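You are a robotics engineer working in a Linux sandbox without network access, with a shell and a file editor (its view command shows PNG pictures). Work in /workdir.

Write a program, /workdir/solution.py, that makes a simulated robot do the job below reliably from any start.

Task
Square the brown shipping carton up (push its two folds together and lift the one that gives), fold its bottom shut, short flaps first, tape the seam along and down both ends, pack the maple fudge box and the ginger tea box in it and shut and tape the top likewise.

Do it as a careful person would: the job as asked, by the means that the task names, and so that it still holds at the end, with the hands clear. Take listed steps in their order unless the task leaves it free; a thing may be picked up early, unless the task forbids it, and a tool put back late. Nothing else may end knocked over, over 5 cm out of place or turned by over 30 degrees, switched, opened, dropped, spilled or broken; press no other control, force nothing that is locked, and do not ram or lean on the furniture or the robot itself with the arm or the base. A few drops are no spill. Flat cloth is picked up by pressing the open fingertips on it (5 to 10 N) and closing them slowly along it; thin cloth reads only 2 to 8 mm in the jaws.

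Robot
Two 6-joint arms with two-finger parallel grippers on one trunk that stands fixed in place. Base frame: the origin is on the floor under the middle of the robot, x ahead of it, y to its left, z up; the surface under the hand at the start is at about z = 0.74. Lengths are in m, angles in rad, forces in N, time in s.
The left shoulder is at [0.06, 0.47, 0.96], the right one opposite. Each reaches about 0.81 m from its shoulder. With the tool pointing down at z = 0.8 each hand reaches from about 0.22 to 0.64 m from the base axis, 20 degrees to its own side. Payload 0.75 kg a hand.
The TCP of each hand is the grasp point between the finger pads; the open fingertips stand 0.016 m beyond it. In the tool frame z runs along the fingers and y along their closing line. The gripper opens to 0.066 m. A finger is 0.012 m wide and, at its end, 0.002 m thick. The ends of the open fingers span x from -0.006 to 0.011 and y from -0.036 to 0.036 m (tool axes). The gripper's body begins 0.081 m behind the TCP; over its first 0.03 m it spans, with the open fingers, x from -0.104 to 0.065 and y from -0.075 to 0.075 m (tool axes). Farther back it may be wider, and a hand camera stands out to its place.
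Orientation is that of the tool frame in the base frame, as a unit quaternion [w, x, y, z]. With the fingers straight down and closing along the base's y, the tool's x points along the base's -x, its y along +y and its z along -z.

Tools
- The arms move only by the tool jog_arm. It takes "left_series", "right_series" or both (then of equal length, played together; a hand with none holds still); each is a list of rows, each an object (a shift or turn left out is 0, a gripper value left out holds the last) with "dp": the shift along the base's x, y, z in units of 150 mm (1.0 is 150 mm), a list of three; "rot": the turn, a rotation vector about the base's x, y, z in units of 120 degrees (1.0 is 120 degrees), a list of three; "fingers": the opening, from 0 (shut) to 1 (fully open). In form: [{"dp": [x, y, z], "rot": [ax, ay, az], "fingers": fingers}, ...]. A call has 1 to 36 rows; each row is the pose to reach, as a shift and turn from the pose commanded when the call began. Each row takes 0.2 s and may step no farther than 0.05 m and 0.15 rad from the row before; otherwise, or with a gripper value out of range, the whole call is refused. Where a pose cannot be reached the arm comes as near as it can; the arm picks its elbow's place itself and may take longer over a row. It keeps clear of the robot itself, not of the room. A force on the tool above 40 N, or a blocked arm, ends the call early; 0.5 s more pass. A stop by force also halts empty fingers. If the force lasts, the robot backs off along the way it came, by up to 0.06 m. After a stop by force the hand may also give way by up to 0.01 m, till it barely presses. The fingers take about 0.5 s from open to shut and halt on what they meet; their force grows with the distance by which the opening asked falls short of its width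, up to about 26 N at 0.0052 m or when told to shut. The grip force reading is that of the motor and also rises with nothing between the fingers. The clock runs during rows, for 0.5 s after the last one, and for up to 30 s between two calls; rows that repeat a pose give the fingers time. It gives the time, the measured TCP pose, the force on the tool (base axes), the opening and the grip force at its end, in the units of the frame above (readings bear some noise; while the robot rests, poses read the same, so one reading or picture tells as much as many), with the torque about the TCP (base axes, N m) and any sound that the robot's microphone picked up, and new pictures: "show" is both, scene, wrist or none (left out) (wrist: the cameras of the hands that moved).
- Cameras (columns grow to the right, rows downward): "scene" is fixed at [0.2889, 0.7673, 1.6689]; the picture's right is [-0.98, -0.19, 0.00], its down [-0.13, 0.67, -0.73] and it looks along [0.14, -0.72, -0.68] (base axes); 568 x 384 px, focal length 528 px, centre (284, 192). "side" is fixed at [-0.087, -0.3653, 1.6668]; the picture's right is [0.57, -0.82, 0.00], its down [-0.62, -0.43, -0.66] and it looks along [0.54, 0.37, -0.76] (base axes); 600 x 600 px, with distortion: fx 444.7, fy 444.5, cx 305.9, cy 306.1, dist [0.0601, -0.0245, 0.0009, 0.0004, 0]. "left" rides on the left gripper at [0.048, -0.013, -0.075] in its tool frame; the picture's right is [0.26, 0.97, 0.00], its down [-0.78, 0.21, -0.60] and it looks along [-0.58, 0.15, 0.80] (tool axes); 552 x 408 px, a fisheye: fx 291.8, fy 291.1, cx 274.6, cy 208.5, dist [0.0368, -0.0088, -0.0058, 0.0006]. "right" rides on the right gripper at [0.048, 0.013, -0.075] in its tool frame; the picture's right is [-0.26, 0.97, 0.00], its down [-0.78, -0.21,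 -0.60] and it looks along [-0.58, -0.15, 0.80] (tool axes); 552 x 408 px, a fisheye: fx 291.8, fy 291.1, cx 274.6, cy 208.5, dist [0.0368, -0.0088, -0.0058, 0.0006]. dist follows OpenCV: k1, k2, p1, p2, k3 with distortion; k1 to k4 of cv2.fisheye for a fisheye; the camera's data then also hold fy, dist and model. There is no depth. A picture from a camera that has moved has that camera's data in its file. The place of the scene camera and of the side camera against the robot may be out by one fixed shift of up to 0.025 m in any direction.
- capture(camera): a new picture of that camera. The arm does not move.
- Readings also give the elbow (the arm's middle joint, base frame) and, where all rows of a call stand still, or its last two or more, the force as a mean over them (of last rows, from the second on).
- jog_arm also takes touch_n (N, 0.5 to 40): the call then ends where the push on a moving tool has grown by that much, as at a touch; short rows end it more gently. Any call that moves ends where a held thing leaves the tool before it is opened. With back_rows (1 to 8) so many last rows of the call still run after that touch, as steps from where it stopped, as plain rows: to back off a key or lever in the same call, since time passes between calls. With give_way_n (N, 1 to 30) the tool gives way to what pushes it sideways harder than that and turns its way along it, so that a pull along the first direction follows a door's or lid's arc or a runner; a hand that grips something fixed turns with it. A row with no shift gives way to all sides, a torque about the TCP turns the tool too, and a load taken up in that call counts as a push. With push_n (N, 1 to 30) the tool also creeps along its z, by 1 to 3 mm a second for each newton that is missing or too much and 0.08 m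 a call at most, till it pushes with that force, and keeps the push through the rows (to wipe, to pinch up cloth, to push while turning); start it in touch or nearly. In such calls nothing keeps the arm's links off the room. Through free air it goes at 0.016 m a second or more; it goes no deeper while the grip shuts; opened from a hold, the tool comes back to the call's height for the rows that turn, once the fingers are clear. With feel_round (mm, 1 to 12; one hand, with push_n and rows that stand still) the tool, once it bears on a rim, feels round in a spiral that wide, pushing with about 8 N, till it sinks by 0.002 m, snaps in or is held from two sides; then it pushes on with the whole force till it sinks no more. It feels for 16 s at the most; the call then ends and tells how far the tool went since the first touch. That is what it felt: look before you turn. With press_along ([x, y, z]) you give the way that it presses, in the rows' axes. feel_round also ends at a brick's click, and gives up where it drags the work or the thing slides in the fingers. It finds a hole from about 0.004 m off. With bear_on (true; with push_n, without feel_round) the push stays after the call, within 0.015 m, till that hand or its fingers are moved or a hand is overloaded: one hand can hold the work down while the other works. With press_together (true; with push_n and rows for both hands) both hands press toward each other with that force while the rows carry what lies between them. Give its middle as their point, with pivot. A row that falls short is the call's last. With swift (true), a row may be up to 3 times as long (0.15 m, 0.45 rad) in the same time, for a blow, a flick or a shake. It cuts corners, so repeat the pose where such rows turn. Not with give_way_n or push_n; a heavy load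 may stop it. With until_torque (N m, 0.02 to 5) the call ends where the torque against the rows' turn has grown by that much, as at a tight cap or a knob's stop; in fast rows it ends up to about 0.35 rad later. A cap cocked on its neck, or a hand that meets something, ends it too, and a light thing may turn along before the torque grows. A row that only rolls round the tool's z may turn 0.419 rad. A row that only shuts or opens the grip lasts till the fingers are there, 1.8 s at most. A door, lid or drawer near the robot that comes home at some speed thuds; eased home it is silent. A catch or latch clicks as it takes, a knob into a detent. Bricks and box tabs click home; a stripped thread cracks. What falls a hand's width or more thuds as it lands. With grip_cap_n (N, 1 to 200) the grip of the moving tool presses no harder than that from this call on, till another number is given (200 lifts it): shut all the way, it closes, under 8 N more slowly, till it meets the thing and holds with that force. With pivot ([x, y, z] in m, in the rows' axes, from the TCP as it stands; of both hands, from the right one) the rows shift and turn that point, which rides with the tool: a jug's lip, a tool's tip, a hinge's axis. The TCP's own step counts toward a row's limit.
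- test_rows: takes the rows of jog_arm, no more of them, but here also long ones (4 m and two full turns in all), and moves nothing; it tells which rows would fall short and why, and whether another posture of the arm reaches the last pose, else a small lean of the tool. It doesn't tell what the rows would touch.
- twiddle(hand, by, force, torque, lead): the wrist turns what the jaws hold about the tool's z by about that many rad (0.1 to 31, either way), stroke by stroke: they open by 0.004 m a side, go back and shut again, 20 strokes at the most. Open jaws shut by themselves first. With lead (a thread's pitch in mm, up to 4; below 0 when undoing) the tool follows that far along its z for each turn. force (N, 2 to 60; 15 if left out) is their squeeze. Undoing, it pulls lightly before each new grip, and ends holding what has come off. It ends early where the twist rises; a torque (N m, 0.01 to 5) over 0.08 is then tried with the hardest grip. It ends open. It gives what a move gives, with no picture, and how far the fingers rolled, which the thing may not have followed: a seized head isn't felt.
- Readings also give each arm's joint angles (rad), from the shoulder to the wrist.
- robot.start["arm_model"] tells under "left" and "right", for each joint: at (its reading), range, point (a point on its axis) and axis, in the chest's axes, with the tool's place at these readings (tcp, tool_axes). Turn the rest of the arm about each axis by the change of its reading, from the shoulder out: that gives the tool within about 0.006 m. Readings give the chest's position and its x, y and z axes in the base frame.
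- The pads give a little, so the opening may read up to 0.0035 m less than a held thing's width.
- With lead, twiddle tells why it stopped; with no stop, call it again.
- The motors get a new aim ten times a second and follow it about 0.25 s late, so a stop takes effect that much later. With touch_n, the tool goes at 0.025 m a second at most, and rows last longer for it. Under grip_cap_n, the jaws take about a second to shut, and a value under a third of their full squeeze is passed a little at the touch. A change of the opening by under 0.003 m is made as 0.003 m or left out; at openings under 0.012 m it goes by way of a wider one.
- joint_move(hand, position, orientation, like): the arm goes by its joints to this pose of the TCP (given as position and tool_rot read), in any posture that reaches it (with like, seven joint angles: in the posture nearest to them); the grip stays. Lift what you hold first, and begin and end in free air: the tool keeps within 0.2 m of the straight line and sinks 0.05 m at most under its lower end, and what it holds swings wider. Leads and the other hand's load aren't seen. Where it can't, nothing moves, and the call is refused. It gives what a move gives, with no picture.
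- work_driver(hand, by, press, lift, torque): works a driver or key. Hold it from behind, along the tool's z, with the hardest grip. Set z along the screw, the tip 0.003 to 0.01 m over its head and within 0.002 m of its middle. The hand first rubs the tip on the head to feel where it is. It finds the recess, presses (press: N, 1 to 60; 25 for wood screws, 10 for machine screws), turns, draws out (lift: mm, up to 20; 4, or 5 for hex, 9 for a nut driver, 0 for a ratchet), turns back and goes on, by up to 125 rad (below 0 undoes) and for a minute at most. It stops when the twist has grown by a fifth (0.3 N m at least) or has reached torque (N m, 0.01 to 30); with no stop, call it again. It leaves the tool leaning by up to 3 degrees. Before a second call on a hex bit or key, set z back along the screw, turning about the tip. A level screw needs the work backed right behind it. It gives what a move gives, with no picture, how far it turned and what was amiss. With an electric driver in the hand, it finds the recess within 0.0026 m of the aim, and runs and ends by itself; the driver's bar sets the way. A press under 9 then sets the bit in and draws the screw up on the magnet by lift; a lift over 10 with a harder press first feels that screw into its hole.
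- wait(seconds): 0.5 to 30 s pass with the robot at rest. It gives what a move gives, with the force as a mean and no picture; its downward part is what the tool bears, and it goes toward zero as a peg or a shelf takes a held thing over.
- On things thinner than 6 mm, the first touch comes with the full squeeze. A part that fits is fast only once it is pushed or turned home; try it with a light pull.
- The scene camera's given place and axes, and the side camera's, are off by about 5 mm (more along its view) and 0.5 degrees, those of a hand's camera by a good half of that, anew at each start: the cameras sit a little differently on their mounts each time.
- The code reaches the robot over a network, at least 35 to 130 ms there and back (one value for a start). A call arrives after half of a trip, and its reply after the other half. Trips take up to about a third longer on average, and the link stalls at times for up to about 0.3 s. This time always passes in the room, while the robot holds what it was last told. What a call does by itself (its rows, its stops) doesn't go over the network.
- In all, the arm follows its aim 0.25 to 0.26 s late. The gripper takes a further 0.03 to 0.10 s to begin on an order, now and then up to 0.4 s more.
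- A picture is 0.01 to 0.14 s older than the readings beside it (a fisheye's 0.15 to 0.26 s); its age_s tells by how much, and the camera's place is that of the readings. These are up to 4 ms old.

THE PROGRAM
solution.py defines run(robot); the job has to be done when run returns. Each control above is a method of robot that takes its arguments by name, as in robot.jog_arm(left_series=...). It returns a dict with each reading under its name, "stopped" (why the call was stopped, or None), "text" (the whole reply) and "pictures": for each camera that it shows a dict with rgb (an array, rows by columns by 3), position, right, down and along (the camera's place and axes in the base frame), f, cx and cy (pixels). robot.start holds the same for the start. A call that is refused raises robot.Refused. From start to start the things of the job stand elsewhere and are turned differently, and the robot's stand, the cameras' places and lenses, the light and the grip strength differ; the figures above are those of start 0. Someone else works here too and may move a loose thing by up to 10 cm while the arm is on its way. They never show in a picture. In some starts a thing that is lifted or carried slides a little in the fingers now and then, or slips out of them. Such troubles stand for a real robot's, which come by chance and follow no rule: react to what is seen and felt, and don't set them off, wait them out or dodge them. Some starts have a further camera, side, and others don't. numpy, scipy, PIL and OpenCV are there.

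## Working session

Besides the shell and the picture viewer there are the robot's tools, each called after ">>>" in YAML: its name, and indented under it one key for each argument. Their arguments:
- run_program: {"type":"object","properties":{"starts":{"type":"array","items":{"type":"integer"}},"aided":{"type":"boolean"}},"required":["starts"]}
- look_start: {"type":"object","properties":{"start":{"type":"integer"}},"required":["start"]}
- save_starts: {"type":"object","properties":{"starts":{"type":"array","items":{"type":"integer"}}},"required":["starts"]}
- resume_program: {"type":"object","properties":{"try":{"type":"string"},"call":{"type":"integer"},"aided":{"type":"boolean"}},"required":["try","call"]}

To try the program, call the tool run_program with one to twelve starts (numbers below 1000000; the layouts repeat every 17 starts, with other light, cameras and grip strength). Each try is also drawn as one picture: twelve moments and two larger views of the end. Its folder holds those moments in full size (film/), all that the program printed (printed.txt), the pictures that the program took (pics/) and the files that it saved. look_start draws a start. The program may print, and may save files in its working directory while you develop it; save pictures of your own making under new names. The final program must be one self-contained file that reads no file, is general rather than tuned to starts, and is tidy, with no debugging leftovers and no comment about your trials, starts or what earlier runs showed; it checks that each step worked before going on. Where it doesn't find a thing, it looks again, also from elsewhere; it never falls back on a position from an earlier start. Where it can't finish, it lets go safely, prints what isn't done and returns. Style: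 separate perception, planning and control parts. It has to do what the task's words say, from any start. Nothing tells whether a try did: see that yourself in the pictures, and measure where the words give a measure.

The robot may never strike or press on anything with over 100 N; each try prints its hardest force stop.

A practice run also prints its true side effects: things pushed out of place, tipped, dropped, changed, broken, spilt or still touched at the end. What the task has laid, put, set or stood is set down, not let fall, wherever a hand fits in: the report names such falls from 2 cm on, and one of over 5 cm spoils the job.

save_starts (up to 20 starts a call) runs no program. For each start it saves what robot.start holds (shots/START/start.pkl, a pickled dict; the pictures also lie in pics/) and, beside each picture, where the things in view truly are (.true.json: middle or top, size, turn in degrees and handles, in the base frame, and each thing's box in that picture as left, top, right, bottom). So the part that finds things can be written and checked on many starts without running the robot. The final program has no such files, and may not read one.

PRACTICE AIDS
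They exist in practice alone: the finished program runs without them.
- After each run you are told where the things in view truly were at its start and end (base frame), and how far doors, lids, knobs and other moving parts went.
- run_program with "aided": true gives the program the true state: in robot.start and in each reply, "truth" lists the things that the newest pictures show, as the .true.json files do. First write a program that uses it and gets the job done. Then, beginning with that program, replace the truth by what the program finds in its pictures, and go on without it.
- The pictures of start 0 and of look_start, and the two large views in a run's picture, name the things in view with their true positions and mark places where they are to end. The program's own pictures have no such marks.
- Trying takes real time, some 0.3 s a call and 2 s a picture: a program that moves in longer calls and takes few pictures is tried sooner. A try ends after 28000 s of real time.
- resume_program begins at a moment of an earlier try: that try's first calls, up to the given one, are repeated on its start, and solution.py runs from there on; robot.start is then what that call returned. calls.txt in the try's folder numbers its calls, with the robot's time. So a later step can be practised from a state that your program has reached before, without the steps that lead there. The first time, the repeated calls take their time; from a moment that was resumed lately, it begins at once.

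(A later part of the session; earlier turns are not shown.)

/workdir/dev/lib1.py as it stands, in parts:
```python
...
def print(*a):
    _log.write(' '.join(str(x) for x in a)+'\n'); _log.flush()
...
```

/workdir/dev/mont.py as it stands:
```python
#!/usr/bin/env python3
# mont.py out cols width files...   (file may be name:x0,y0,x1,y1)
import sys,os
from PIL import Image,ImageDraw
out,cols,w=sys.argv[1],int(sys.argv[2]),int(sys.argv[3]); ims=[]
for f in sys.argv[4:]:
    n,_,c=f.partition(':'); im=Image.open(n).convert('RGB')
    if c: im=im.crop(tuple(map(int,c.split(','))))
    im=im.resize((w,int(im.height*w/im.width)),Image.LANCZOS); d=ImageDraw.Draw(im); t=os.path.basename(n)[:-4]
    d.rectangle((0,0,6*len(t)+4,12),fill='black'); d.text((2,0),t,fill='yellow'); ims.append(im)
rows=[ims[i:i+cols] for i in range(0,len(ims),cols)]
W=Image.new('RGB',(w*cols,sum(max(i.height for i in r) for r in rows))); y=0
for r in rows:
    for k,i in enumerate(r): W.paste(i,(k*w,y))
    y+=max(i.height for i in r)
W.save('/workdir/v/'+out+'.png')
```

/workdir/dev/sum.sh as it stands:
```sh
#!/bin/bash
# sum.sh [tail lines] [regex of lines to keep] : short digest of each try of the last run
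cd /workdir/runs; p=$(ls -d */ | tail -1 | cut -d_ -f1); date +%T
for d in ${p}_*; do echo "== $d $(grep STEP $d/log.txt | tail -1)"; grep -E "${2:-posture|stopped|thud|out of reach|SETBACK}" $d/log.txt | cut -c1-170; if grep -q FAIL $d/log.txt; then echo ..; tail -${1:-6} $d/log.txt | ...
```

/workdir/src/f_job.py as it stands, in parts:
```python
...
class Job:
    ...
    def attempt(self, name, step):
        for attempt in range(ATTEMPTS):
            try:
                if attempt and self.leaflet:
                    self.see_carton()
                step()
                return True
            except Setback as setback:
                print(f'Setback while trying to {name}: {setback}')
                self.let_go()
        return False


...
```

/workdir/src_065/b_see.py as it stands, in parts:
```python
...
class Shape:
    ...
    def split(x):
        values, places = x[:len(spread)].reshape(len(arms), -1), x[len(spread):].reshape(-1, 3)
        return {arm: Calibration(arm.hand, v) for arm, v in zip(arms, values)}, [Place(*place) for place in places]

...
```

>>> run_program:
  starts: [0,2,3,6,8,9,12,13]
  aided: true

```text
start 0: the program ran to its end; ended at 692 s after 390 calls; force stops 0; side effects: parcel tray was pushed out of place; picture: runs/066_start0/film.png
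truly, at the start (base frame, m): brown shipping carton middle [0.501, -0.223, 0.742], turned -74.0 degrees; maple fudge box middle [0.574, 0.091, 0.78], turned -149.0 degrees; brown shipping carton inside top [0.458, -0.235, 0.818], turned -74.0 degrees; ginger tea box middle [0.514, 0.192, 0.779], turned -149.0 degrees; brown shipping carton left bottom flap middle [0.41, -0.212, 0.748], turned to 0.0 degrees (shut 90.0, open 0.0); brown shipping carton front bottom flap middle [0.416, -0.247, 0.742], turned to 0.0 degrees (shut 90.0, open 0.0); brown shipping carton back bottom flap middle [0.457, -0.391, 0.751], turned to 0.0 degrees (shut 90.0, open 0.0); brown shipping carton left wall middle [0.492, -0.189, 0.748], turned to 2.0 degrees (shut 90.0, open 0.0); brown shipping carton back wall middle [0.542, -0.367, 0.751], turned to 178.0 degrees (shut 90.0, open 0.0); brown shipping carton left top flap middle [0.574, -0.166, 0.748], turned to 0.0 degrees (shut 90.0, open 0.0); brown shipping carton front top flap middle [0.587, -0.199, 0.742], turned to 0.0 degrees (shut 90.0, open 0.0); brown shipping carton back top flap middle [0.628, -0.343, 0.751], turned to 0.0 degrees (shut 90.0, open 0.0); red tape gun middle [0.493, -0.568, 0.769], turned -5.0 degrees
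truly, at the end (base frame, m): brown shipping carton middle [0.322, 0.017, 0.792], turned 90.0 degrees; maple fudge box middle [0.493, 0.331, 0.78], turned -150.0 degrees; brown shipping carton inside top [0.399, 0.017, 0.748], turned 90.0 degrees; ginger tea box middle [0.435, 0.432, 0.779], turned -150.0 degrees; brown shipping carton right top flap middle [0.398, 0.132, 0.877], turned to 0.0 degrees (shut 90.0, open 0.0); treat tray middle [0.462, 0.385, 0.745], turned -150.0 degrees; brown shipping carton left top flap middle [0.399, -0.091, 0.877], turned to -0.0 degrees (shut 90.0, open 0.0); brown shipping carton right wall middle [0.399, 0.132, 0.792], turned to 87.4 degrees (shut 90.0, open 0.0); brown shipping carton front top flap middle [0.322, 0.017, 0.881], turned to -0.1 degrees (shut 90.0, open 0.0); brown shipping carton back top flap middle [0.475, 0.024, 0.881], turned to 1.4 degrees (shut 90.0, open 0.0); brown shipping carton right bottom flap middle [0.4, 0.094, 0.746], turned to 89.9 degrees (shut 90.0, open 0.0); brown shipping carton left wall middle [0.399, -0.091, 0.792], turned to 87.4 degrees (shut 90.0, open 0.0)
truly, parts that move: brown shipping carton left bottom flap turns from 90 (shut) to 0 (open) degrees: 0 at the start, 0 to 102.6 on the way, 89.9 at the end; brown shipping carton front bottom flap turns from 90 (shut) to 0 (open) degrees: 0 at the start, -0.2 to 90.3 on the way, 90.1 at the end; brown shipping carton back bottom flap turns from 90 (shut) to 0 (open) degrees: 0 at the start, -4.3 to 90.3 on the way, 90.2 at the end; brown shipping carton left wall turns from 90 (shut) to 0 (open) degrees: 2 at the start, 2 to 135 on the way, 87.4 at the end; brown shipping carton back wall turns from 90 (shut) to 0 (open) degrees: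 178 at the start, 45 to 178 on the way, 92.6 at the end; brown shipping carton left top flap turns from 90 (shut) to 0 (open) degrees: 0 at the start, 0 to 0 on the way, -0 at the end; brown shipping carton front top flap turns from 90 (shut) to 0 (open) degrees: 0 at the start, -0.6 to 9.7 on the way, -0.1 at the end; brown shipping carton back top flap turns from 90 (shut) to 0 (open) degrees: 0 at the start, -5.8 to 6.2 on the way, 1.4 at the end

start 2: the program ran to its end; ended at 961 s after 553 calls; force stops 2, the hardest at 40 N; side effects: parcel tray was pushed out of place; picture: runs/066_start2/film.png
truly, at the start (base frame, m): brown shipping carton middle [0.528, -0.19, 0.742], turned -91.0 degrees; maple fudge box middle [0.453, 0.144, 0.78], turned 0.0 degrees; brown shipping carton inside top [0.484, -0.189, 0.818], turned -91.0 degrees; ginger tea box middle [0.453, 0.027, 0.779], turned 0.0 degrees; treat tray middle [0.453, 0.082, 0.745], turned 0.0 degrees; brown shipping carton back bottom flap middle [0.437, -0.338, 0.751], turned to 0.0 degrees (shut 90.0, open 0.0); brown shipping carton front bottom flap middle [0.439, -0.189, 0.742], turned to 0.0 degrees (shut 90.0, open 0.0); brown shipping carton left bottom flap middle [0.444, -0.154, 0.748], turned to 0.0 degrees (shut 90.0, open 0.0); brown shipping carton right bottom flap middle [0.44, -0.374, 0.744], turned to -0.0 degrees (shut 90.0, open 0.0); brown shipping carton back wall middle [0.526, -0.34, 0.751], turned to 178.0 degrees (shut 90.0, open 0.0); brown shipping carton left wall middle [0.529, -0.155, 0.748], turned to 2.0 degrees (shut 90.0, open 0.0); brown shipping carton right wall middle [0.525, -0.375, 0.744], turned to 2.0 degrees (shut 90.0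, open 0.0)
truly, at the end (base frame, m): brown shipping carton middle [0.425, -0.141, 0.792], turned 172.0 degrees; maple fudge box middle [0.433, -0.028, 0.783], turned -5.0 degrees; brown shipping carton inside top [0.436, -0.065, 0.748], turned 172.0 degrees; ginger tea box middle [0.43, -0.096, 0.782], turned -8.0 degrees; brown shipping carton front top flap middle [0.43, -0.111, 0.866], turned to 52.7 degrees (shut 90.0, open 0.0); red tape gun middle [0.585, -0.402, 0.768], turned -143.0 degrees; brown shipping carton back top flap middle [0.436, -0.018, 0.866], turned to 52.8 degrees (shut 90.0, open 0.0); brown shipping carton right top flap middle [0.36, -0.053, 0.84], turned to 88.7 degrees (shut 90.0, open 0.0); brown shipping carton back wall middle [0.44, 0.012, 0.792], turned to 92.4 degrees (shut 90.0, open 0.0); brown shipping carton left top flap middle [0.506, -0.076, 0.84], turned to 88.7 degrees (shut 90.0, open 0.0); treat tray middle [0.467, 0.361, 0.745], turned 0.0 degrees; brown shipping carton right wall middle [0.322, -0.049, 0.792], turned to 87.6 degrees (shut 90.0, open 0.0)
truly, parts that move: brown shipping carton back bottom flap turns from 90 (shut) to 0 (open) degrees: 0 at the start, -3.6 to 90.3 on the way, 90 at the end; brown shipping carton front bottom flap turns from 90 (shut) to 0 (open) degrees: 0 at the start, 0 to 90.3 on the way, 90 at the end; brown shipping carton left bottom flap turns from 90 (shut) to 0 (open) degrees: 0 at the start, 0 to 101.8 on the way, 89.7 at the end; brown shipping carton right bottom flap turns from 90 (shut) to 0 (open) degrees: -0 at the start, -0 to 106.4 on the way, 89.7 at the end; brown shipping carton back wall turns from 90 (shut) to 0 (open) degrees: 178 at the start, 45 to 178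 on the way, 92.4 at the end; brown shipping carton left wall turns from 90 (shut) to 0 (open) degrees: 2 at the start, 2 to 135 on the way, 87.6 at the end; brown shipping carton right wall turns from 90 (shut) to 0 (open) degrees: 2 at the start, 2 to 135 on the way, 87.6 at the end; brown shipping carton left top flap turns from 90 (shut) to 0 (open) degrees: 0 at the start, 0 to 94.3 on the way, 88.7 at the end

start 3: the program ran to its end; ended at 564 s after 316 calls; force stops 0; side effects: parcel tray was pushed out of place; picture: runs/066_start3/film.png
truly, at the start (base frame, m): brown shipping carton middle [0.32, -0.175, 0.742], turned -90.0 degrees; maple fudge box middle [0.318, 0.099, 0.78], turned 122.0 degrees; brown shipping carton inside top [0.275, -0.175, 0.818], turned -90.0 degrees; ginger tea box middle [0.418, 0.161, 0.779], turned 122.0 degrees; treat tray middle [0.371, 0.132, 0.745], turned 122.0 degrees; brown shipping carton back top flap middle [0.409, -0.325, 0.751], turned to 0.0 degrees (shut 90.0, open 0.0); brown shipping carton back wall middle [0.32, -0.325, 0.751], turned to 178.0 degrees (shut 90.0, open 0.0); brown shipping carton front top flap middle [0.409, -0.175, 0.742], turned to 0.0 degrees (shut 90.0, open 0.0); brown shipping carton left top flap middle [0.405, -0.14, 0.748], turned to 0.0 degrees (shut 90.0, open 0.0); brown shipping carton left wall middle [0.32, -0.14, 0.748], turned to 2.0 degrees (shut 90.0, open 0.0); brown shipping carton right top flap middle [0.405, -0.36, 0.744], turned to -0.0 degrees (shut 90.0, open 0.0); brown shipping carton back bottom flap middle [0.231, -0.325, 0.751], turned to 0.0 degrees (shut 90.0, open 0.0); brown shipping carton front bottom flap middle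 [0.231, -0.175, 0.742], turned to 0.0 degrees (shut 90.0, open 0.0); brown shipping carton left bottom flap middle [0.235, -0.14, 0.748], turned to 0.0 degrees (shut 90.0, open 0.0); carton leaflet middle [0.66, -0.25, 0.873], turned -90.0 degrees; red tape gun middle [0.36, -0.57, 0.769], turned 0.0 degrees
truly, at the end (base frame, m): brown shipping carton middle [0.418, -0.142, 0.866], turned -3.0 degrees; maple fudge box middle [0.41, 0.337, 0.78], turned 121.0 degrees; brown shipping carton inside top [0.422, -0.065, 0.911], turned -3.0 degrees; ginger tea box middle [0.51, 0.398, 0.779], turned 122.0 degrees; brown shipping carton back bottom flap middle [0.424, -0.027, 0.917], turned to 90.3 degrees (shut 90.0, open 0.0); brown shipping carton back wall middle [0.426, 0.011, 0.866], turned to 90.2 degrees (shut 90.0, open 0.0); brown shipping carton left bottom flap middle [0.349, -0.061, 0.913], turned to 90.0 degrees (shut 90.0, open 0.0); brown shipping carton right bottom flap middle [0.496, -0.069, 0.913], turned to 90.0 degrees (shut 90.0, open 0.0); brown shipping carton left wall middle [0.31, -0.059, 0.866], turned to 89.8 degrees (shut 90.0, open 0.0); brown shipping carton front bottom flap middle [0.42, -0.104, 0.917], turned to 90.2 degrees (shut 90.0, open 0.0); red tape gun middle [0.473, -0.651, 0.767], turned -164.0 degrees; brown shipping carton back top flap middle [0.426, 0.011, 0.778], turned to 0.5 degrees (shut 90.0, open 0.0); brown shipping carton right wall middle [0.534, -0.071, 0.866], turned to 89.8 degrees (shut 90.0, open 0.0)
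truly, parts that move: brown shipping carton back top flap turns from 90 (shut) to 0 (open) degrees: 0 at the start, -5.9 to 1.4 on the way, 0.5 at the end; brown shipping carton back wall turns from 90 (shut) to 0 (open) degrees: 178 at the start, 45 to 178 on the way, 90.2 at the end; brown shipping carton front top flap turns from 90 (shut) to 0 (open) degrees: 0 at the start, -0.2 to 7.9 on the way, 1.5 at the end; brown shipping carton left top flap turns from 90 (shut) to 0 (open) degrees: 0 at the start, 0 to 0.3 on the way, 0.3 at the end; brown shipping carton left wall turns from 90 (shut) to 0 (open) degrees: 2 at the start, 2 to 135 on the way, 89.8 at the end; brown shipping carton right top flap turns from 90 (shut) to 0 (open) degrees: -0 at the start, -0 to -0 on the way, -0 at the end; brown shipping carton back bottom flap turns from 90 (shut) to 0 (open) degrees: 0 at the start, -4.5 to 90.3 on the way, 90.3 at the end; brown shipping carton front bottom flap turns from 90 (shut) to 0 (open) degrees: 0 at the start, 0 to 90.3 on the way, 90.2 at the end

start 6: the program ran to its end; ended at 997 s after 552 calls; force stops 0; side effects: parcel tray was pushed out of place; picture: runs/066_start6/film.png
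truly, at the start (base frame, m): brown shipping carton middle [0.309, -0.077, 0.742], turned -67.0 degrees; maple fudge box middle [0.327, 0.27, 0.78], turned 8.0 degrees; brown shipping carton inside top [0.268, -0.094, 0.818], turned -67.0 degrees; ginger tea box middle [0.343, 0.154, 0.779], turned 8.0 degrees; treat tray middle [0.335, 0.209, 0.745], turned 8.0 degrees; brown shipping carton left wall middle [0.295, -0.045, 0.748], turned to 2.0 degrees (shut 90.0, open 0.0); brown shipping carton back wall middle [0.368, -0.215, 0.751], turned to 178.0 degrees (shut 90.0, open 0.0); brown shipping carton left top flap middle [0.373, -0.011, 0.748], turned to 0.0 degrees (shut 90.0, open 0.0); brown shipping carton front top flap middle [0.39, -0.042, 0.742], turned to 0.0 degrees (shut 90.0, open 0.0); brown shipping carton left bottom flap middle [0.217, -0.078, 0.748], turned to 0.0 degrees (shut 90.0, open 0.0); brown shipping carton front bottom flap middle [0.227, -0.112, 0.742], turned to 0.0 degrees (shut 90.0, open 0.0); brown shipping carton back top flap middle [0.449, -0.18, 0.751], turned to 0.0 degrees (shut 90.0, open 0.0); brown shipping carton back bottom flap middle [0.286, -0.25, 0.751], turned to 0.0 degrees (shut 90.0, open 0.0); carton leaflet middle [0.681, -0.116, 0.873], turned -100.0 degrees; red tape gun middle [0.338, -0.449, 0.769], turned -1.0 degrees
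truly, at the end (base frame, m): brown shipping carton middle [0.415, -0.157, 0.792], turned 176.0 degrees; maple fudge box middle [0.419, -0.042, 0.783], turned -1.0 degrees; brown shipping carton inside top [0.421, -0.081, 0.748], turned 176.0 degrees; ginger tea box middle [0.416, -0.108, 0.782], turned -6.0 degrees; brown shipping carton back top flap middle [0.419, -0.034, 0.866], turned to 52.6 degrees (shut 90.0, open 0.0); brown shipping carton right top flap middle [0.345, -0.073, 0.84], turned to 88.7 degrees (shut 90.0, open 0.0); brown shipping carton front top flap middle [0.417, -0.127, 0.866], turned to 52.7 degrees (shut 90.0, open 0.0); red tape gun middle [0.341, -0.449, 0.769], turned -1.0 degrees; brown shipping carton right wall middle [0.306, -0.072, 0.792], turned to 87.7 degrees (shut 90.0, open 0.0); brown shipping carton left top flap middle [0.491, -0.087, 0.84], turned to 88.7 degrees (shut 90.0, open 0.0); brown shipping carton back wall middle [0.421, -0.004, 0.792], turned to 92.3 degrees (shut 90.0, open 0.0); brown shipping carton back bottom flap middle [0.418, -0.042, 0.742], turned to 90.0 degrees (shut 90.0, open 0.0); brown shipping carton front bottom flap middle [0.418, -0.119, 0.742], turned to 90.0 degrees (shut 90.0, open 0.0); brown shipping carton left wall middle [0.53, -0.089, 0.792], turned to 87.7 degrees (shut 90.0, open 0.0); brown shipping carton left bottom flap middle [0.491, -0.087, 0.745], turned to 89.7 degrees (shut 90.0, open 0.0)
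truly, parts that move: brown shipping carton left wall turns from 90 (shut) to 0 (open) degrees: 2 at the start, 2 to 135 on the way, 87.7 at the end; brown shipping carton back wall turns from 90 (shut) to 0 (open) degrees: 178 at the start, 45 to 178 on the way, 92.3 at the end; brown shipping carton left top flap turns from 90 (shut) to 0 (open) degrees: 0 at the start, 0 to 91.4 on the way, 88.7 at the end; brown shipping carton front top flap turns from 90 (shut) to 0 (open) degrees: 0 at the start, -1.3 to 90.3 on the way, 52.7 at the end; brown shipping carton left bottom flap turns from 90 (shut) to 0 (open) degrees: 0 at the start, 0 to 102.1 on the way, 89.7 at the end; brown shipping carton front bottom flap turns from 90 (shut) to 0 (open) degrees: 0 at the start, 0 to 90.3 on the way, 90 at the end; brown shipping carton back top flap turns from 90 (shut) to 0 (open) degrees: 0 at the start, -4.7 to 90.3 on the way, 52.6 at the end; brown shipping carton back bottom flap turns from 90 (shut) to 0 (open) degrees: 0 at the start, -6.3 to 90.3 on the way, 90 at the end

start 8: the program ran to its end; ended at 1108 s after 620 calls; force stops 0; side effects: parcel tray was pushed out of place; picture: runs/066_start8/film.png
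truly, at the start (base frame, m): maple fudge box middle [0.636, 0.154, 0.78], turned -109.0 degrees; brown shipping carton inside top [0.369, -0.153, 0.818], turned -66.0 degrees; ginger tea box middle [0.525, 0.192, 0.779], turned -109.0 degrees; brown shipping carton left bottom flap middle [0.317, -0.137, 0.748], turned to 0.0 degrees (shut 90.0, open 0.0); brown shipping carton front bottom flap middle [0.328, -0.171, 0.742], turned to 0.0 degrees (shut 90.0, open 0.0); brown shipping carton left wall middle [0.395, -0.102, 0.748], turned to 2.0 degrees (shut 90.0, open 0.0); brown shipping carton back bottom flap middle [0.391, -0.307, 0.751], turned to 0.0 degrees (shut 90.0, open 0.0); brown shipping carton back wall middle [0.471, -0.27, 0.751], turned to 178.0 degrees (shut 90.0, open 0.0); brown shipping carton right bottom flap middle [0.409, -0.338, 0.744], turned to -0.0 degrees (shut 90.0, open 0.0); brown shipping carton left top flap middle [0.472, -0.067, 0.748], turned to 0.0 degrees (shut 90.0, open 0.0); brown shipping carton front top flap middle [0.49, -0.097, 0.742], turned to 0.0 degrees (shut 90.0, open 0.0); brown shipping carton right wall middle [0.486, -0.303, 0.744], turned to 2.0 degrees (shut 90.0, open 0.0); brown shipping carton back top flap middle [0.552, -0.234, 0.751], turned to 0.0 degrees (shut 90.0, open 0.0); brown shipping carton right top flap middle [0.563, -0.267, 0.744], turned to -0.0 degrees (shut 90.0, open 0.0)
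truly, at the end (base frame, m): brown shipping carton middle [0.422, -0.146, 0.792], turned 172.0 degrees; maple fudge box middle [0.434, -0.034, 0.783], turned -7.0 degrees; brown shipping carton inside top [0.433, -0.07, 0.748], turned 172.0 degrees; ginger tea box middle [0.443, -0.106, 0.782], turned -7.0 degrees; brown shipping carton right top flap middle [0.359, -0.059, 0.841], turned to 87.9 degrees (shut 90.0, open 0.0); brown shipping carton back top flap middle [0.437, -0.024, 0.867], turned to 52.1 degrees (shut 90.0, open 0.0); brown shipping carton front top flap middle [0.426, -0.117, 0.867], turned to 52.1 degrees (shut 90.0, open 0.0); red tape gun middle [0.427, -0.524, 0.769], turned -1.0 degrees; brown shipping carton right wall middle [0.321, -0.054, 0.792], turned to 88.9 degrees (shut 90.0, open 0.0); brown shipping carton left top flap middle [0.504, -0.081, 0.841], turned to 87.9 degrees (shut 90.0, open 0.0); brown shipping carton back wall middle [0.441, 0.006, 0.792], turned to 91.1 degrees (shut 90.0, open 0.0); brown shipping carton right bottom flap middle [0.359, -0.059, 0.745], turned to 89.7 degrees (shut 90.0, open 0.0); brown shipping carton back bottom flap middle [0.436, -0.032, 0.742], turned to 90.0 degrees (shut 90.0, open 0.0); brown shipping carton front bottom flap middle [0.427, -0.109, 0.742], turned to 90.0 degrees (shut 90.0, open 0.0); brown shipping carton left wall middle [0.542, -0.086, 0.792], turned to 88.9 degrees (shut 90.0, open 0.0); brown shipping carton left bottom flap middle [0.504, -0.081, 0.745], turned to 89.7 degrees (shut 90.0, open 0.0)
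truly, parts that move: brown shipping carton left bottom flap turns from 90 (shut) to 0 (open) degrees: 0 at the start, 0 to 103.1 on the way, 89.7 at the end; brown shipping carton front bottom flap turns from 90 (shut) to 0 (open) degrees: 0 at the start, 0 to 90.3 on the way, 90 at the end; brown shipping carton left wall turns from 90 (shut) to 0 (open) degrees: 2 at the start, 2 to 135 on the way, 88.9 at the end; brown shipping carton back bottom flap turns from 90 (shut) to 0 (open) degrees: 0 at the start, -4.3 to 90.3 on the way, 90 at the end; brown shipping carton back wall turns from 90 (shut) to 0 (open) degrees: 178 at the start, 45 to 178 on the way, 91.1 at the end; brown shipping carton right bottom flap turns from 90 (shut) to 0 (open) degrees: -0 at the start, -0 to 99.5 on the way, 89.7 at the end; brown shipping carton left top flap turns from 90 (shut) to 0 (open) degrees: 0 at the start, 0 to 92 on the way, 87.9 at the end; brown shipping carton front top flap turns from 90 (shut) to 0 (open) degrees: 0 at the start, -1 to 90.3 on the way, 52.1 at the end

start 9: the program ran to its end; ended at 960 s after 538 calls; force stops 0; side effects: parcel tray was pushed out of place; picture: runs/066_start9/film.png
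truly, at the start (base frame, m): brown shipping carton middle [0.344, -0.11, 0.742], turned -79.0 degrees; maple fudge box middle [0.436, 0.23, 0.78], turned -80.0 degrees; brown shipping carton inside top [0.301, -0.119, 0.818], turned -79.0 degrees; ginger tea box middle [0.32, 0.21, 0.779], turned -80.0 degrees; brown shipping carton left wall middle [0.337, -0.076, 0.748], turned to 2.0 degrees (shut 90.0, open 0.0); brown shipping carton left bottom flap middle [0.254, -0.092, 0.748], turned to 0.0 degrees (shut 90.0, open 0.0); brown shipping carton front bottom flap middle [0.257, -0.128, 0.742], turned to 0.0 degrees (shut 90.0, open 0.0); treat tray middle [0.375, 0.219, 0.745], turned -80.0 degrees; brown shipping carton back wall middle [0.374, -0.257, 0.751], turned to 178.0 degrees (shut 90.0, open 0.0); brown shipping carton left top flap middle [0.421, -0.059, 0.748], turned to 0.0 degrees (shut 90.0, open 0.0); brown shipping carton front top flap middle [0.431, -0.093, 0.742], turned to 0.0 degrees (shut 90.0, open 0.0); brown shipping carton back bottom flap middle [0.287, -0.275, 0.751], turned to 0.0 degrees (shut 90.0, open 0.0); brown shipping carton back top flap middle [0.461, -0.24, 0.751], turned to 0.0 degrees (shut 90.0, open 0.0); brown shipping carton right wall middle [0.381, -0.292, 0.744], turned to 2.0 degrees (shut 90.0, open 0.0); red tape gun middle [0.409, -0.439, 0.769], turned -7.0 degrees
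truly, at the end (base frame, m): brown shipping carton middle [0.43, -0.141, 0.792], turned 173.0 degrees; maple fudge box middle [0.434, -0.03, 0.783], turned -6.0 degrees; brown shipping carton inside top [0.439, -0.065, 0.748], turned 173.0 degrees; ginger tea box middle [0.433, -0.096, 0.782], turned -7.0 degrees; brown shipping carton back top flap middle [0.439, -0.018, 0.866], turned to 52.7 degrees (shut 90.0, open 0.0); brown shipping carton right top flap middle [0.364, -0.054, 0.84], turned to 88.7 degrees (shut 90.0, open 0.0); brown shipping carton front top flap middle [0.434, -0.111, 0.866], turned to 52.7 degrees (shut 90.0, open 0.0); red tape gun middle [0.412, -0.439, 0.769], turned -6.0 degrees; brown shipping carton right wall middle [0.326, -0.051, 0.792], turned to 87.7 degrees (shut 90.0, open 0.0); brown shipping carton left top flap middle [0.51, -0.074, 0.84], turned to 88.7 degrees (shut 90.0, open 0.0); brown shipping carton back wall middle [0.443, 0.012, 0.792], turned to 92.3 degrees (shut 90.0, open 0.0); brown shipping carton back bottom flap middle [0.438, -0.026, 0.742], turned to 90.0 degrees (shut 90.0, open 0.0); brown shipping carton front bottom flap middle [0.435, -0.103, 0.742], turned to 90.0 degrees (shut 90.0, open 0.0); brown shipping carton left wall middle [0.548, -0.077, 0.792], turned to 87.7 degrees (shut 90.0, open 0.0); brown shipping carton left bottom flap middle [0.51, -0.074, 0.745], turned to 89.7 degrees (shut 90.0, open 0.0)
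truly, parts that move: brown shipping carton left wall turns from 90 (shut) to 0 (open) degrees: 2 at the start, 2 to 135 on the way, 87.7 at the end; brown shipping carton left bottom flap turns from 90 (shut) to 0 (open) degrees: 0 at the start, 0 to 100.1 on the way, 89.7 at the end; brown shipping carton front bottom flap turns from 90 (shut) to 0 (open) degrees: 0 at the start, 0 to 90.3 on the way, 90 at the end; brown shipping carton back wall turns from 90 (shut) to 0 (open) degrees: 178 at the start, 45 to 178 on the way, 92.3 at the end; brown shipping carton left top flap turns from 90 (shut) to 0 (open) degrees: 0 at the start, 0 to 91.1 on the way, 88.7 at the end; brown shipping carton front top flap turns from 90 (shut) to 0 (open) degrees: 0 at the start, -1 to 90.3 on the way, 52.7 at the end; brown shipping carton back bottom flap turns from 90 (shut) to 0 (open) degrees: 0 at the start, -6.6 to 90.3 on the way, 90 at the end; brown shipping carton back top flap turns from 90 (shut) to 0 (open) degrees: 0 at the start, -1.2 to 90.3 on the way, 52.7 at the end

start 12: the program ran to its end; ended at 993 s after 536 calls; force stops 0; side effects: parcel tray was pushed out of place; picture: runs/066_start12/film.png
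truly, at the start (base frame, m): brown shipping carton middle [0.316, -0.072, 0.742], turned -73.0 degrees; maple fudge box middle [0.459, 0.309, 0.78], turned 21.0 degrees; brown shipping carton inside top [0.273, -0.086, 0.818], turned -73.0 degrees; ginger tea box middle [0.501, 0.199, 0.779], turned 21.0 degrees; treat tray middle [0.481, 0.251, 0.745], turned 21.0 degrees; brown shipping carton left bottom flap middle [0.224, -0.064, 0.748], turned to 0.0 degrees (shut 90.0, open 0.0); brown shipping carton front bottom flap middle [0.231, -0.099, 0.742], turned to 0.0 degrees (shut 90.0, open 0.0); brown shipping carton left wall middle [0.305, -0.039, 0.748], turned to 2.0 degrees (shut 90.0, open 0.0); brown shipping carton left top flap middle [0.386, -0.014, 0.748], turned to 0.0 degrees (shut 90.0, open 0.0); brown shipping carton back bottom flap middle [0.276, -0.242, 0.751], turned to 0.0 degrees (shut 90.0, open 0.0); brown shipping carton back wall middle [0.361, -0.215, 0.751], turned to 178.0 degrees (shut 90.0, open 0.0); brown shipping carton front top flap middle [0.401, -0.046, 0.742], turned to 0.0 degrees (shut 90.0, open 0.0); brown shipping carton right bottom flap middle [0.29, -0.274, 0.744], turned to -0.0 degrees (shut 90.0, open 0.0); brown shipping carton right wall middle [0.371, -0.249, 0.744], turned to 2.0 degrees (shut 90.0, open 0.0); brown shipping carton back top flap middle [0.445, -0.189, 0.751], turned to 0.0 degrees (shut 90.0, open 0.0); brown shipping carton right top flap middle [0.452, -0.224, 0.744], turned to -0.0 degrees (shut 90.0, open 0.0)
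truly, at the end (base frame, m): brown shipping carton middle [0.423, -0.155, 0.792], turned 174.0 degrees; maple fudge box middle [0.428, -0.044, 0.783], turned -5.0 degrees; brown shipping carton inside top [0.431, -0.079, 0.748], turned 174.0 degrees; ginger tea box middle [0.42, -0.106, 0.782], turned -7.0 degrees; brown shipping carton back top flap middle [0.431, -0.032, 0.866], turned to 52.6 degrees (shut 90.0, open 0.0); brown shipping carton right top flap middle [0.355, -0.069, 0.84], turned to 88.7 degrees (shut 90.0, open 0.0); brown shipping carton front top flap middle [0.426, -0.125, 0.866], turned to 52.7 degrees (shut 90.0, open 0.0); red tape gun middle [0.408, -0.425, 0.769], turned 20.0 degrees; brown shipping carton right wall middle [0.317, -0.067, 0.792], turned to 87.7 degrees (shut 90.0, open 0.0); brown shipping carton left top flap middle [0.502, -0.088, 0.84], turned to 88.7 degrees (shut 90.0, open 0.0); brown shipping carton back wall middle [0.434, -0.002, 0.792], turned to 92.3 degrees (shut 90.0, open 0.0); brown shipping carton right bottom flap middle [0.355, -0.069, 0.745], turned to 89.7 degrees (shut 90.0, open 0.0); brown shipping carton back bottom flap middle [0.43, -0.04, 0.742], turned to 90.0 degrees (shut 90.0, open 0.0); brown shipping carton front bottom flap middle [0.427, -0.117, 0.742], turned to 90.0 degrees (shut 90.0, open 0.0); brown shipping carton left wall middle [0.54, -0.091, 0.792], turned to 87.7 degrees (shut 90.0, open 0.0); brown shipping carton left bottom flap middle [0.502, -0.088, 0.745], turned to 89.7 degrees (shut 90.0, open 0.0)
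truly, parts that move: brown shipping carton left bottom flap turns from 90 (shut) to 0 (open) degrees: 0 at the start, 0 to 101.6 on the way, 89.7 at the end; brown shipping carton front bottom flap turns from 90 (shut) to 0 (open) degrees: 0 at the start, -1.5 to 90.3 on the way, 90 at the end; brown shipping carton left wall turns from 90 (shut) to 0 (open) degrees: 2 at the start, 2 to 135 on the way, 87.7 at the end; brown shipping carton left top flap turns from 90 (shut) to 0 (open) degrees: 0 at the start, 0 to 91.7 on the way, 88.7 at the end; brown shipping carton back bottom flap turns from 90 (shut) to 0 (open) degrees: 0 at the start, -5.4 to 90.3 on the way, 90 at the end; brown shipping carton back wall turns from 90 (shut) to 0 (open) degrees: 178 at the start, 45 to 178 on the way, 92.3 at the end; brown shipping carton front top flap turns from 90 (shut) to 0 (open) degrees: 0 at the start, -1.5 to 90.3 on the way, 52.7 at the end; brown shipping carton right bottom flap turns from 90 (shut) to 0 (open) degrees: -0 at the start, -0 to 99.7 on the way, 89.7 at the end

start 13: the program ran to its end; ended at 900 s after 503 calls; force stops 0; side effects: parcel tray was pushed out of place; picture: runs/066_start13/film.png
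truly, at the start (base frame, m): maple fudge box middle [0.535, 0.144, 0.78], turned -147.0 degrees; brown shipping carton inside top [0.386, -0.143, 0.818], turned -59.0 degrees; ginger tea box middle [0.471, 0.242, 0.779], turned -147.0 degrees; brown shipping carton left bottom flap middle [0.334, -0.134, 0.748], turned to 0.0 degrees (shut 90.0, open 0.0); brown shipping carton front bottom flap middle [0.348, -0.166, 0.742], turned to 0.0 degrees (shut 90.0, open 0.0); brown shipping carton left wall middle [0.407, -0.09, 0.748], turned to 2.0 degrees (shut 90.0, open 0.0); brown shipping carton left top flap middle [0.48, -0.047, 0.748], turned to 0.0 degrees (shut 90.0, open 0.0); brown shipping carton back bottom flap middle [0.425, -0.295, 0.751], turned to 0.0 degrees (shut 90.0, open 0.0); brown shipping carton front top flap middle [0.501, -0.075, 0.742], turned to 0.0 degrees (shut 90.0, open 0.0); brown shipping carton back wall middle [0.502, -0.249, 0.751], turned to 178.0 degrees (shut 90.0, open 0.0); brown shipping carton right bottom flap middle [0.447, -0.323, 0.744], turned to -0.0 degrees (shut 90.0, open 0.0)
truly, at the end (base frame, m): brown shipping carton middle [0.382, -0.152, 0.792], turned 163.0 degrees; maple fudge box middle [0.5, 0.177, 0.776], turned 86.0 degrees; brown shipping carton inside top [0.405, -0.078, 0.748], turned 163.0 degrees; ginger tea box middle [0.394, -0.099, 0.782], turned 161.0 degrees; brown shipping carton front top flap middle [0.388, -0.131, 0.875], turned to 34.4 degrees (shut 90.0, open 0.0); brown shipping carton right top flap middle [0.331, -0.055, 0.842], turned to 85.2 degrees (shut 90.0, open 0.0); brown shipping carton back top flap middle [0.42, -0.006, 0.881], turned to 4.5 degrees (shut 90.0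, open 0.0); brown shipping carton right wall middle [0.295, -0.045, 0.793], turned to 87.6 degrees (shut 90.0, open 0.0); brown shipping carton left top flap middle [0.472, -0.1, 0.84], turned to 88.2 degrees (shut 90.0, open 0.0); brown shipping carton back wall middle [0.421, -0.003, 0.793], turned to 92.4 degrees (shut 90.0, open 0.0); brown shipping carton right bottom flap middle [0.332, -0.054, 0.746], turned to 89.7 degrees (shut 90.0, open 0.0); brown shipping carton front bottom flap middle [0.393, -0.115, 0.742], turned to 89.9 degrees (shut 90.0, open 0.0); brown shipping carton left wall middle [0.509, -0.11, 0.793], turned to 87.6 degrees (shut 90.0, open 0.0); brown shipping carton back bottom flap middle [0.41, -0.039, 0.742], turned to 89.9 degrees (shut 90.0, open 0.0); brown shipping carton left bottom flap middle [0.472, -0.1, 0.746], turned to 89.7 degrees (shut 90.0, open 0.0)
truly, parts that move: brown shipping carton left bottom flap turns from 90 (shut) to 0 (open) degrees: 0 at the start, 0 to 100.9 on the way, 89.7 at the end; brown shipping carton front bottom flap turns from 90 (shut) to 0 (open) degrees: 0 at the start, 0 to 90.3 on the way, 89.9 at the end; brown shipping carton left wall turns from 90 (shut) to 0 (open) degrees: 2 at the start, 2 to 135 on the way, 87.6 at the end; brown shipping carton left top flap turns from 90 (shut) to 0 (open) degrees: 0 at the start, 0 to 95.9 on the way, 88.2 at the end; brown shipping carton back bottom flap turns from 90 (shut) to 0 (open) degrees: 0 at the start, -5.1 to 90.3 on the way, 89.9 at the end; brown shipping carton front top flap turns from 90 (shut) to 0 (open) degrees: 0 at the start, 0 to 73.9 on the way, 34.4 at the end; brown shipping carton back wall turns from 90 (shut) to 0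 (open) degrees: 178 at the start, 45 to 178 on the way, 92.4 at the end; brown shipping carton right bottom flap turns from 90 (shut) to 0 (open) degrees: -0 at the start, -0 to 103.1 on the way, 89.7 at the end
```

```bash
cd /workdir; dev/sum.sh 0 "stopped|thud|SETBACK|out of reach" | grep -v '^\.\.' | sed 's/Setback while trying to //' | cut -c1-150
```

```text
22:17:55
== 066_start0 STEP 8 pack the maple fudge box call 330 t 612 cpu 50
SETBACK 226 tape the bottom: the flaps are not shut under the hand
SETBACK 353 pack the maple fudge box: the maple fudge box is not seen as it should be
SETBACK 370 pack the maple fudge box: the maple fudge box is not seen as it should be
SETBACK 387 pack the maple fudge box: the maple fudge box is not seen as it should be
== 066_start12 STEP 11 tape the top call 381 t 697 cpu 43
SETBACK 427 tape the top: no tape came off the roll
SETBACK 475 tape the top: the tape tore off too soon
SETBACK 523 tape the top: the tape tore off too soon
== 066_start13 STEP 10 fold the top shut call 410 t 712 cpu 50
SETBACK 314 pack the maple fudge box: the maple fudge box is not seen as it should be
    ! 376 stopped in row 5 (left hand): the held thing left the tool; the commanded pose is now the measured one
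SETBACK 376 pack the ginger tea box: a move ended early (stopped in row 5 (left hand): the held thing left the tool; the commanded pose is now the
SETBACK 452 fold the top shut: the long flaps are not folded in
SETBACK 484 fold the top shut: the long flaps are not folded in
    ! 499 right hand out of reach, approached as far as the arm can: row 2 (row 2: joint 5 at its end (1 is at the shoulder); short by 0.025 m and 0.0
SETBACK 499 fold the top shut: a move ended early (out of reach)
    ! 501 right hand out of reach, approached as far as the arm can: row 5 (row 5: joint 5 at its end (1 is at the shoulder); short by 0.008 m and 0.0
    ! 503 stopped in row 11 (left hand): the arm was blocked (hand on the other arm); the commanded pose is now the measured one
== 066_start2 STEP 11 tape the top call 432 t 749 cpu 58
    ! 104 stopped in row 4 (right hand): the force on the tool passed its limit at 40 N (the readings are from after the stop); the commanded pose is 
SETBACK 104 square the carton up: a move ended early (stopped in row 4 (right hand): the force on the tool passed its limit at 40 N (the readings 
    ! 131 stopped in row 3 (right hand): the force on the tool passed its limit at 40 N (the readings are from after the stop); the commanded pose is 
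SETBACK 131 square the carton up: a move ended early (stopped in row 3 (right hand): the force on the tool passed its limit at 40 N (the readings 
SETBACK 479 tape the top: the tape tore off too soon
SETBACK 528 tape the top: the tape tore off too soon
    ! 531 heard: snap, thud | stopped in row 15 (right hand): the held thing left the tool; the commanded pose is now the measured one
SETBACK 550 tape the top: the tape gun is not seen as it should be
== 066_start3 STEP 6 tape the bottom call 175 t 294 cpu 29
SETBACK 225 tape the bottom: the roller does not run on the lid
    ! 293 heard: thud | stopped in row 5 (right hand): the held thing left the tool; the commanded pose is now the measured one
SETBACK 293 tape the bottom: a move ended early (stopped in row 5 (right hand): the held thing left the tool; the commanded pose is now the measur
SETBACK 313 tape the bottom: the tape gun is not seen as it should be
== 066_start6 STEP 11 tape the top call 395 t 704 cpu 47
SETBACK 199 tape the bottom: the flaps are not shut under the hand
SETBACK 441 tape the top: the tape tore off too soon
SETBACK 491 tape the top: the tape tore off too soon
SETBACK 539 tape the top: the tape tore off too soon
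== 066_start8 STEP 11 tape the top call 464 t 811 cpu 55
SETBACK 220 tape the bottom: the flaps are not shut under the hand
SETBACK 250 tape the bottom: the flaps are not shut under the hand
SETBACK 511 tape the top: the tape tore off too soon
SETBACK 559 tape the top: the tape tore off too soon
SETBACK 607 tape the top: the tape tore off too soon
== 066_start9 STEP 11 tape the top call 392 t 698 cpu 44
SETBACK 438 tape the top: the tape tore off too soon
SETBACK 469 tape the top: the flaps are not shut under the hand
SETBACK 525 tape the top: the tape tore off too soon
```

```bash
cd /workdir; for s in 6 12 2; do sed -n '/STEP 11/,/SETBACK/p' runs/066_start$s/log.txt | tail -9 | sed 's/ b(90,90,90,90)//' | cut -c1-150; echo; done; grep -h -B3 "not shut under" runs/066_*/log.txt | grep -v approach | cut -c1-130
```

```text
    433 hang r(1,-1,-1)g21.6  slip(-7,-2,3)(0,0,0)
    436 bring r(-1,0,1)g21.6  slip(-6,-1,5)(-3,0,0)
    438 behind r(1,0,1)g21.6  slip(-6,0,5)(-3,0,0)
    ! 439 heard: rip
    439 far_press l(0,3,3)g29.4 r(0,1,-1)g25.8 C(419,-79,792) az176 w87 t(90,90,90,90) slip(-9,14,5)(-3,0,0)
    ! 440 heard: snap, rip, rip
    440 far_wall r(0,2,-4)g26.4  slip(-9,16,4)(-3,0,0)
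    441 far_ease l(0,2,3)g29.4 r(-4,7,-1)g21.9  slip(1,2,4)(-3,0,0)
SETBACK 441 Setback while trying to tape the top: the tape tore off too soon

    417 slide r(1,-2,-2)g21.7  
    418 lift r(-1,1,-1)g21.7  slip(-13,2,2)(0,0,0)
    419 hang r(0,0,-2)g21.7  slip(-5,-9,-3)(0,0,0)
    422 bring r(-1,0,2)g21.7  slip(-4,-9,-2)(-1,0,0)
    424 behind r(0,1,0)g21.7  slip(-2,-8,-1)(-1,0,0)
    425 far_press l(-2,-1,2)g29.6 r(-1,1,-1)g26.2  slip(-4,10,-2)(-1,0,0)
    426 far_wall r(-1,1,-4)g26.2  slip(-4,11,-2)(-1,0,0)
    427 far_ease l(-2,-1,2)g29.6 r(-4,5,-2)g22.0  slip(4,-5,-2)(-1,0,0)
SETBACK 427 Setback while trying to tape the top: no tape came off the roll

    471 hang r(0,2,-1)g21.7  slip(2,1,1)(0,0,0)
    474 bring r(-6,3,1)g21.7  slip(2,1,0)(6,0,0)
    476 behind r(0,1,1)g21.7  slip(3,0,0)(6,0,0)
    ! 477 heard: rip
    477 far_press l(-3,-3,3)g29.9 r(0,1,-2)g26.0 C(436,-69,792) az174 w87 t(90,90,90,90) slip(-1,18,-1)(6,0,0)
    ! 478 heard: snap, rip, rip
    478 far_wall r(0,1,-7)g26.3  slip(-1,19,-1)(6,0,0)
    479 far_ease l(-3,-3,3)g29.9 r(-5,8,-4)g22.1  slip(9,4,-1)(6,0,0)
SETBACK 479 Setback while trying to tape the top: the tape tore off too soon

    224 press l(1,-2,4)g30.6 C(428,-79,866) az-5 w87 b(90,90,90,90) t(0,0,8,-6) 
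   cover 0.00
   meas (427,-78) -4.6 s0.54 w90 (90,90,90,90)
SETBACK 226 Setback while trying to tape the bottom: the flaps are not shut under the hand
--
    197 press l(-1,-3,3)g30.9 C(414,-72,866) az-3 w87 b(90,90,90,90) t(0,0,4,-2) 
   cover 0.00
   meas (411,-69) -2.4 s0.51 w90 (90,90,90,50)
SETBACK 199 Setback while trying to tape the bottom: the flaps are not shut under the hand
--
    218 press l(0,-2,4)g31.0 C(428,-72,866) az-5 w87 b(90,90,90,90) t(0,0,2,0) 
   cover 0.00
   meas (429,-69) -4.1 s0.49 w90 (90,90,86,50)
SETBACK 220 Setback while trying to tape the bottom: the flaps are not shut under the hand
--
    248 press l(0,-2,4)g30.8 C(416,-67,866) az-5 w87 b(90,90,90,90) t(0,0,2,0) 
   cover 0.00
   meas (417,-64) -4.9 s0.52 w90 (90,90,86,50)
SETBACK 250 Setback while trying to tape the bottom: the flaps are not shut under the hand
--
    466 press l(-1,1,3)g30.6 C(437,-66,792) az174 w87 b(90,90,90,90) t(90,90,90,90) 
   cover 0.00
   meas (438,-65) -5.6 s0.59 w90 (90,90,88,46)
SETBACK 469 Setback while trying to tape the top: the flaps are not shut under the hand
```

```bash
cd /workdir && for s in 0 2 3 6 8 9 12 13; do echo "== $s"; grep -E "STEP (6|11)|heard|behind|far_|_half|near_|tear|SETBACK" runs/066_start$s/log.txt | python3 -c "
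import sys,re
o='';h=''
for l in sys.stdin:
    if 'STEP' in l: o+='\n'+l[:7]
    elif 'SETBACK' in l: o+=' X\n       '
    elif 'heard' in l: h+=''.join(w[0].upper() if w=='snap' else w[0] for w in re.findall('rip|snap|thud',l))
    else:
        n=l.split()[1]; o+=' '+''.join(w[0] for w in n.split('_'))+':'+h; h=''
        if n=='behind': o+=re.search(r'slip(\(.*?\))',l).group(1) if 'slip' in l else ''
print(o[1:].rstrip())"; done; grep -h "cal (" runs/066_start12/log.txt; grep " see " runs/066_start12/log.txt | tail -8 | cut -c1-120
```

```text
== 0
STEP 6  X
        b:(-4,-2,2) fp: fw:r fe: fe:r fh:rr sh:rrrr ne:r np:r nw:r ne: t:S X
        X
        X
== 2
X
        X
       
STEP 6  b:(1,0,-6) fp: fw:r fe: fe:r fh:rr sh:rrrr ne:r np:r nw:r ne: t:S
STEP 11 b:(3,0,0) fp:r fw:Srr fe: X
        b:S(-3,0,0) fp:r fw:rSr fe: X
        X
== 3
STEP 6  b:(-5,4,-12) fp: fw:r fe: fe:rr X
        b:S(-3,5,0) fp: fw:rr fe: fe:r fh:rr sh:rrrr ne:r np:r nw:rr ne: t:S X
        X
== 6
STEP 6  X
        b:(-6,1,6) fp: fw:rr fe: fe:r fh:rr sh:rrrr ne:r np:r nw:rr ne: t:S
STEP 11 b:(-6,0,5) fp:r fw:Srr fe: X
        b:S(-4,0,5) fp:r fw:Srr fe: X
        b:S(-4,0,4) fp:r fw:Srr fe: X
== 8
STEP 6  X
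        X
        b:(-6,-5,7) fp: fw:rr fe: fe:r fh:rr sh:rrrrr ne:r np:r nw:rr ne: t:S
STEP 11 b:(-7,-5,8) fp:r fw:Srr fe: X
        b:S(-6,-5,6) fp:r fw:Srr fe: X
        b:S(-6,-5,8) fp:r fw:Srr fe: X
== 9
STEP 6  b:(-8,3,4) fp: fw:rr fe: fe:r fh:rr sh:rrrr ne:r np:r nw:rr ne: t:S
STEP 11 b:(-7,3,5) fp:rSrSr fw:Srr fe: X
        X
        b:S(-5,3,3) fp:r fw:Srr fe: X
== 12
STEP 6  b:(-7,-7,2) fp: fw:r fe: fe:r fh:rr sh:rrrr ne:r np:r nw:rr ne: t:S
STEP 11 b:(-2,-8,-1) fp: fw: fe: X
        b:(-8,-7,2) fp:r fw:Sr fe: X
        b:S(-6,-7,3) fp:r fw:Srr fe: X
== 13
STEP 6  b:(-4,-2,3) fp: fw:rr fe: fe:r fh:rr sh:rrrr ne:r np:r nw:rr ne: t:S X
        X
        X
        X
        X
  cal (-1,-1,-2,-2,4,-42) (-2,1,-4,-1,0,-1,1,-1,0,0,-1,0,-1)
  cal (7,1,1,-18,-26,-12) (2,-2,-2,1,3,1,-1,1,0,-1,0,1,0)
  see w90 339 brown 0.03 (404,20) -89.0 s0.56 
  see w90 381 brown 0.03 (436,-76) -5.4 s0.56 
  see  384 red 0.03 (418,-421) 21.1 s0.74 [('(407,-425)', 20.0)]
  see w90 402 brown 0.03 (437,-76) -5.4 s0.60 
  see w90 446 brown 0.03 (436,-74) -6.5 s0.60 C(430,-75,792) az173 w87 b(90,90,90,90) t(89,89,53,53)
  see  449 red 0.03 (420,-420) 21.0 s0.77 [('(409,-424)', 20.0)]
  see w90 494 brown 0.03 (436,-74) -6.1 s0.61 C(430,-76,792) az173 w87 b(90,90,90,90) t(89,89,53,53)
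  see  497 red 0.03 (422,-420) 20.9 s0.76 [('(410,-424)', 20.0)]
```

```bash
cd /workdir && ls runs/066_start6/pics/*.png | tail -60 | xargs -n1 basename | tr '\n' ' '; grep -n "heard" runs/061_*/log.txt | head -30; grep -n "STEP" runs/061_*/log.txt
```

```text
252_left.png 256_right.png 261_right.png 268_right.png 277_right.png 295_right.png 306_right.png 311_left.png 312_right.png 319_left.png 320_right.png 333_left.png 334_right.png 338_right.png 348_left.png 349_right.png 352_left.png 357_left.png 371_left.png 374_left.png 375_right.png 378_left.png 382_left.png 396_left.png 399_left.png 400_right.png 406_left.png 407_right.png 419_left.png 441_left.png 442_right.png 445_right.png 451_left.png 452_right.png 463_left.png 464_right.png 469_left.png 472_right.png 478_right.png 484_right.png 491_scene.png 495_right.png 508_left.png 509_right.png 512_right.png 518_left.png 522_right.png 528_right.png 534_right.png 543_scene.png 547_right.png 560_left.png 561_right.png 564_right.png 570_left.png 574_right.png 579_right.png 585_right.png 592_scene.png 596_right.png 3:    ! 183 heard: rip
5:    ! 185 heard: rip, rip
8:    ! 189 heard: rip
10:    ! 190 heard: rip, rip
13:    ! 192 heard: rip, rip, rip, rip
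16:    ! 198 heard: rip
18:    ! 199 heard: rip
20:    ! 201 heard: rip
23:    ! 204 heard: snap
1:STEP 8 tape call 178 t 0
27:STEP 9 return_gun call 208 t 381
33:STEP 10 turn_over call 218 t 402
```

```bash
cd /workdir && sed -n '/call 354/,$p' runs/059_start4/log.txt | grep -E "heard|far_|behind|_half|near_|tear" | cut -c1-140 | head -22; grep -n "heard\|far\|wall" runs/053_start4/log.txt | head -12 | cut -c1-160; python3 dev/mont.py a 3 552 runs/066_start6/pics/{478_right,484_right,268_right,491_scene,592_scene,509_right}.png
```

```text
    358 behind r(0,1,1)g21.8  slip(-6,3,4)
    360 far_press l(1,2,2)g30.6 r(0,-1,-1)g25.9  slip(-12,18,5)
    ! 361 heard: rip, rip
    361 far_wall r(-4,3,-4)g26.5 C(435,-78,792) az174 w89 b(90,90,90,90) t(90,90,90,90) slip(-11,20,5)
    ! 362 heard: rip
    362 far_ease l(1,2,2)g30.6 r(-8,9,4)g22.3 C(435,-78,792) az174 w88 b(90,90,90,90) t(90,90,90,90) slip(-1,7,5)
    365 far_edge r(2,-2,-9)g21.8  slip(0,5,5)
    ! 366 heard: rip, rip
    366 first_half r(3,-2,-6)g21.8  slip(0,4,4)
    ! 368 heard: rip, rip, rip, rip
    368 second_half r(1,-1,-8)g21.8  slip(1,5,6)
    375 near_edge r(3,0,-1)g21.8  slip(3,5,5)
    ! 376 heard: snap
    376 near_press l(-6,-6,0)g66.1 r(17,-3,-3)g21.8  slip(4,4,5)
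    378 near_wall r(18,-3,-2)g21.8  slip(4,4,5)
    ! 379 heard: rip
    379 near_ease l(-1,-1,1)g66.1 r(2,1,3)g24.5  slip(0,17,6)
    ! 380 heard: rip, rip, snap
    380 tear r(0,-1,-3)g21.8  slip(5,3,7)
3:    C (327,9,792) u (-5,100,0) w (0,0,100) wall 89.0 bot (90,90,90,90) top (42,40,1,-1) 
4:    C (327,9,792) u (-6,100,0) w (0,0,100) wall 89.0 bot (90,90,90,90) top (88,88,1,-1) 
5:    C (327,9,792) u (-6,100,0) w (0,0,100) wall 89.0 bot (90,90,90,90) top (94,97,1,-1) 
6:    C (327,9,792) u (-6,100,0) w (0,0,100) wall 89.0 bot (90,90,90,90) top (92,93,1,-1) 
9:    C (327,9,792) u (-6,100,0) w (0,0,100) wall 89.0 bot (90,90,90,90) top (92,93,-1,-1) 
10:    C (327,9,792) u (-6,100,0) w (0,0,100) wall 88.9 bot (90,90,90,90) top (92,93,42,-1) 
11:    C (326,7,792) u (-4,100,0) w (0,0,100) wall 88.9 bot (90,90,90,90) top (89,93,76,-1) 
12:  ! far right 0.603
13:    C (326,7,792) u (-4,100,0) w (0,0,100) wall 89.0 bot (90,90,90,90) top (89,88,75,-1) 
14:    C (323,6,792) u (-3,100,0) w (0,0,100) wall 89.0 bot (90,90,90,90) top (89,88,75,47) 
15:    C (323,6,792) u (-3,100,0) w (0,0,100) wall 89.0 bot (90,90,90,90) top (89,89,76,82) 
16:    C (323,6,792) u (-3,100,0) w (0,0,100) wall 89.0 bot (90,90,90,90) top (89,89,75,82) 
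```

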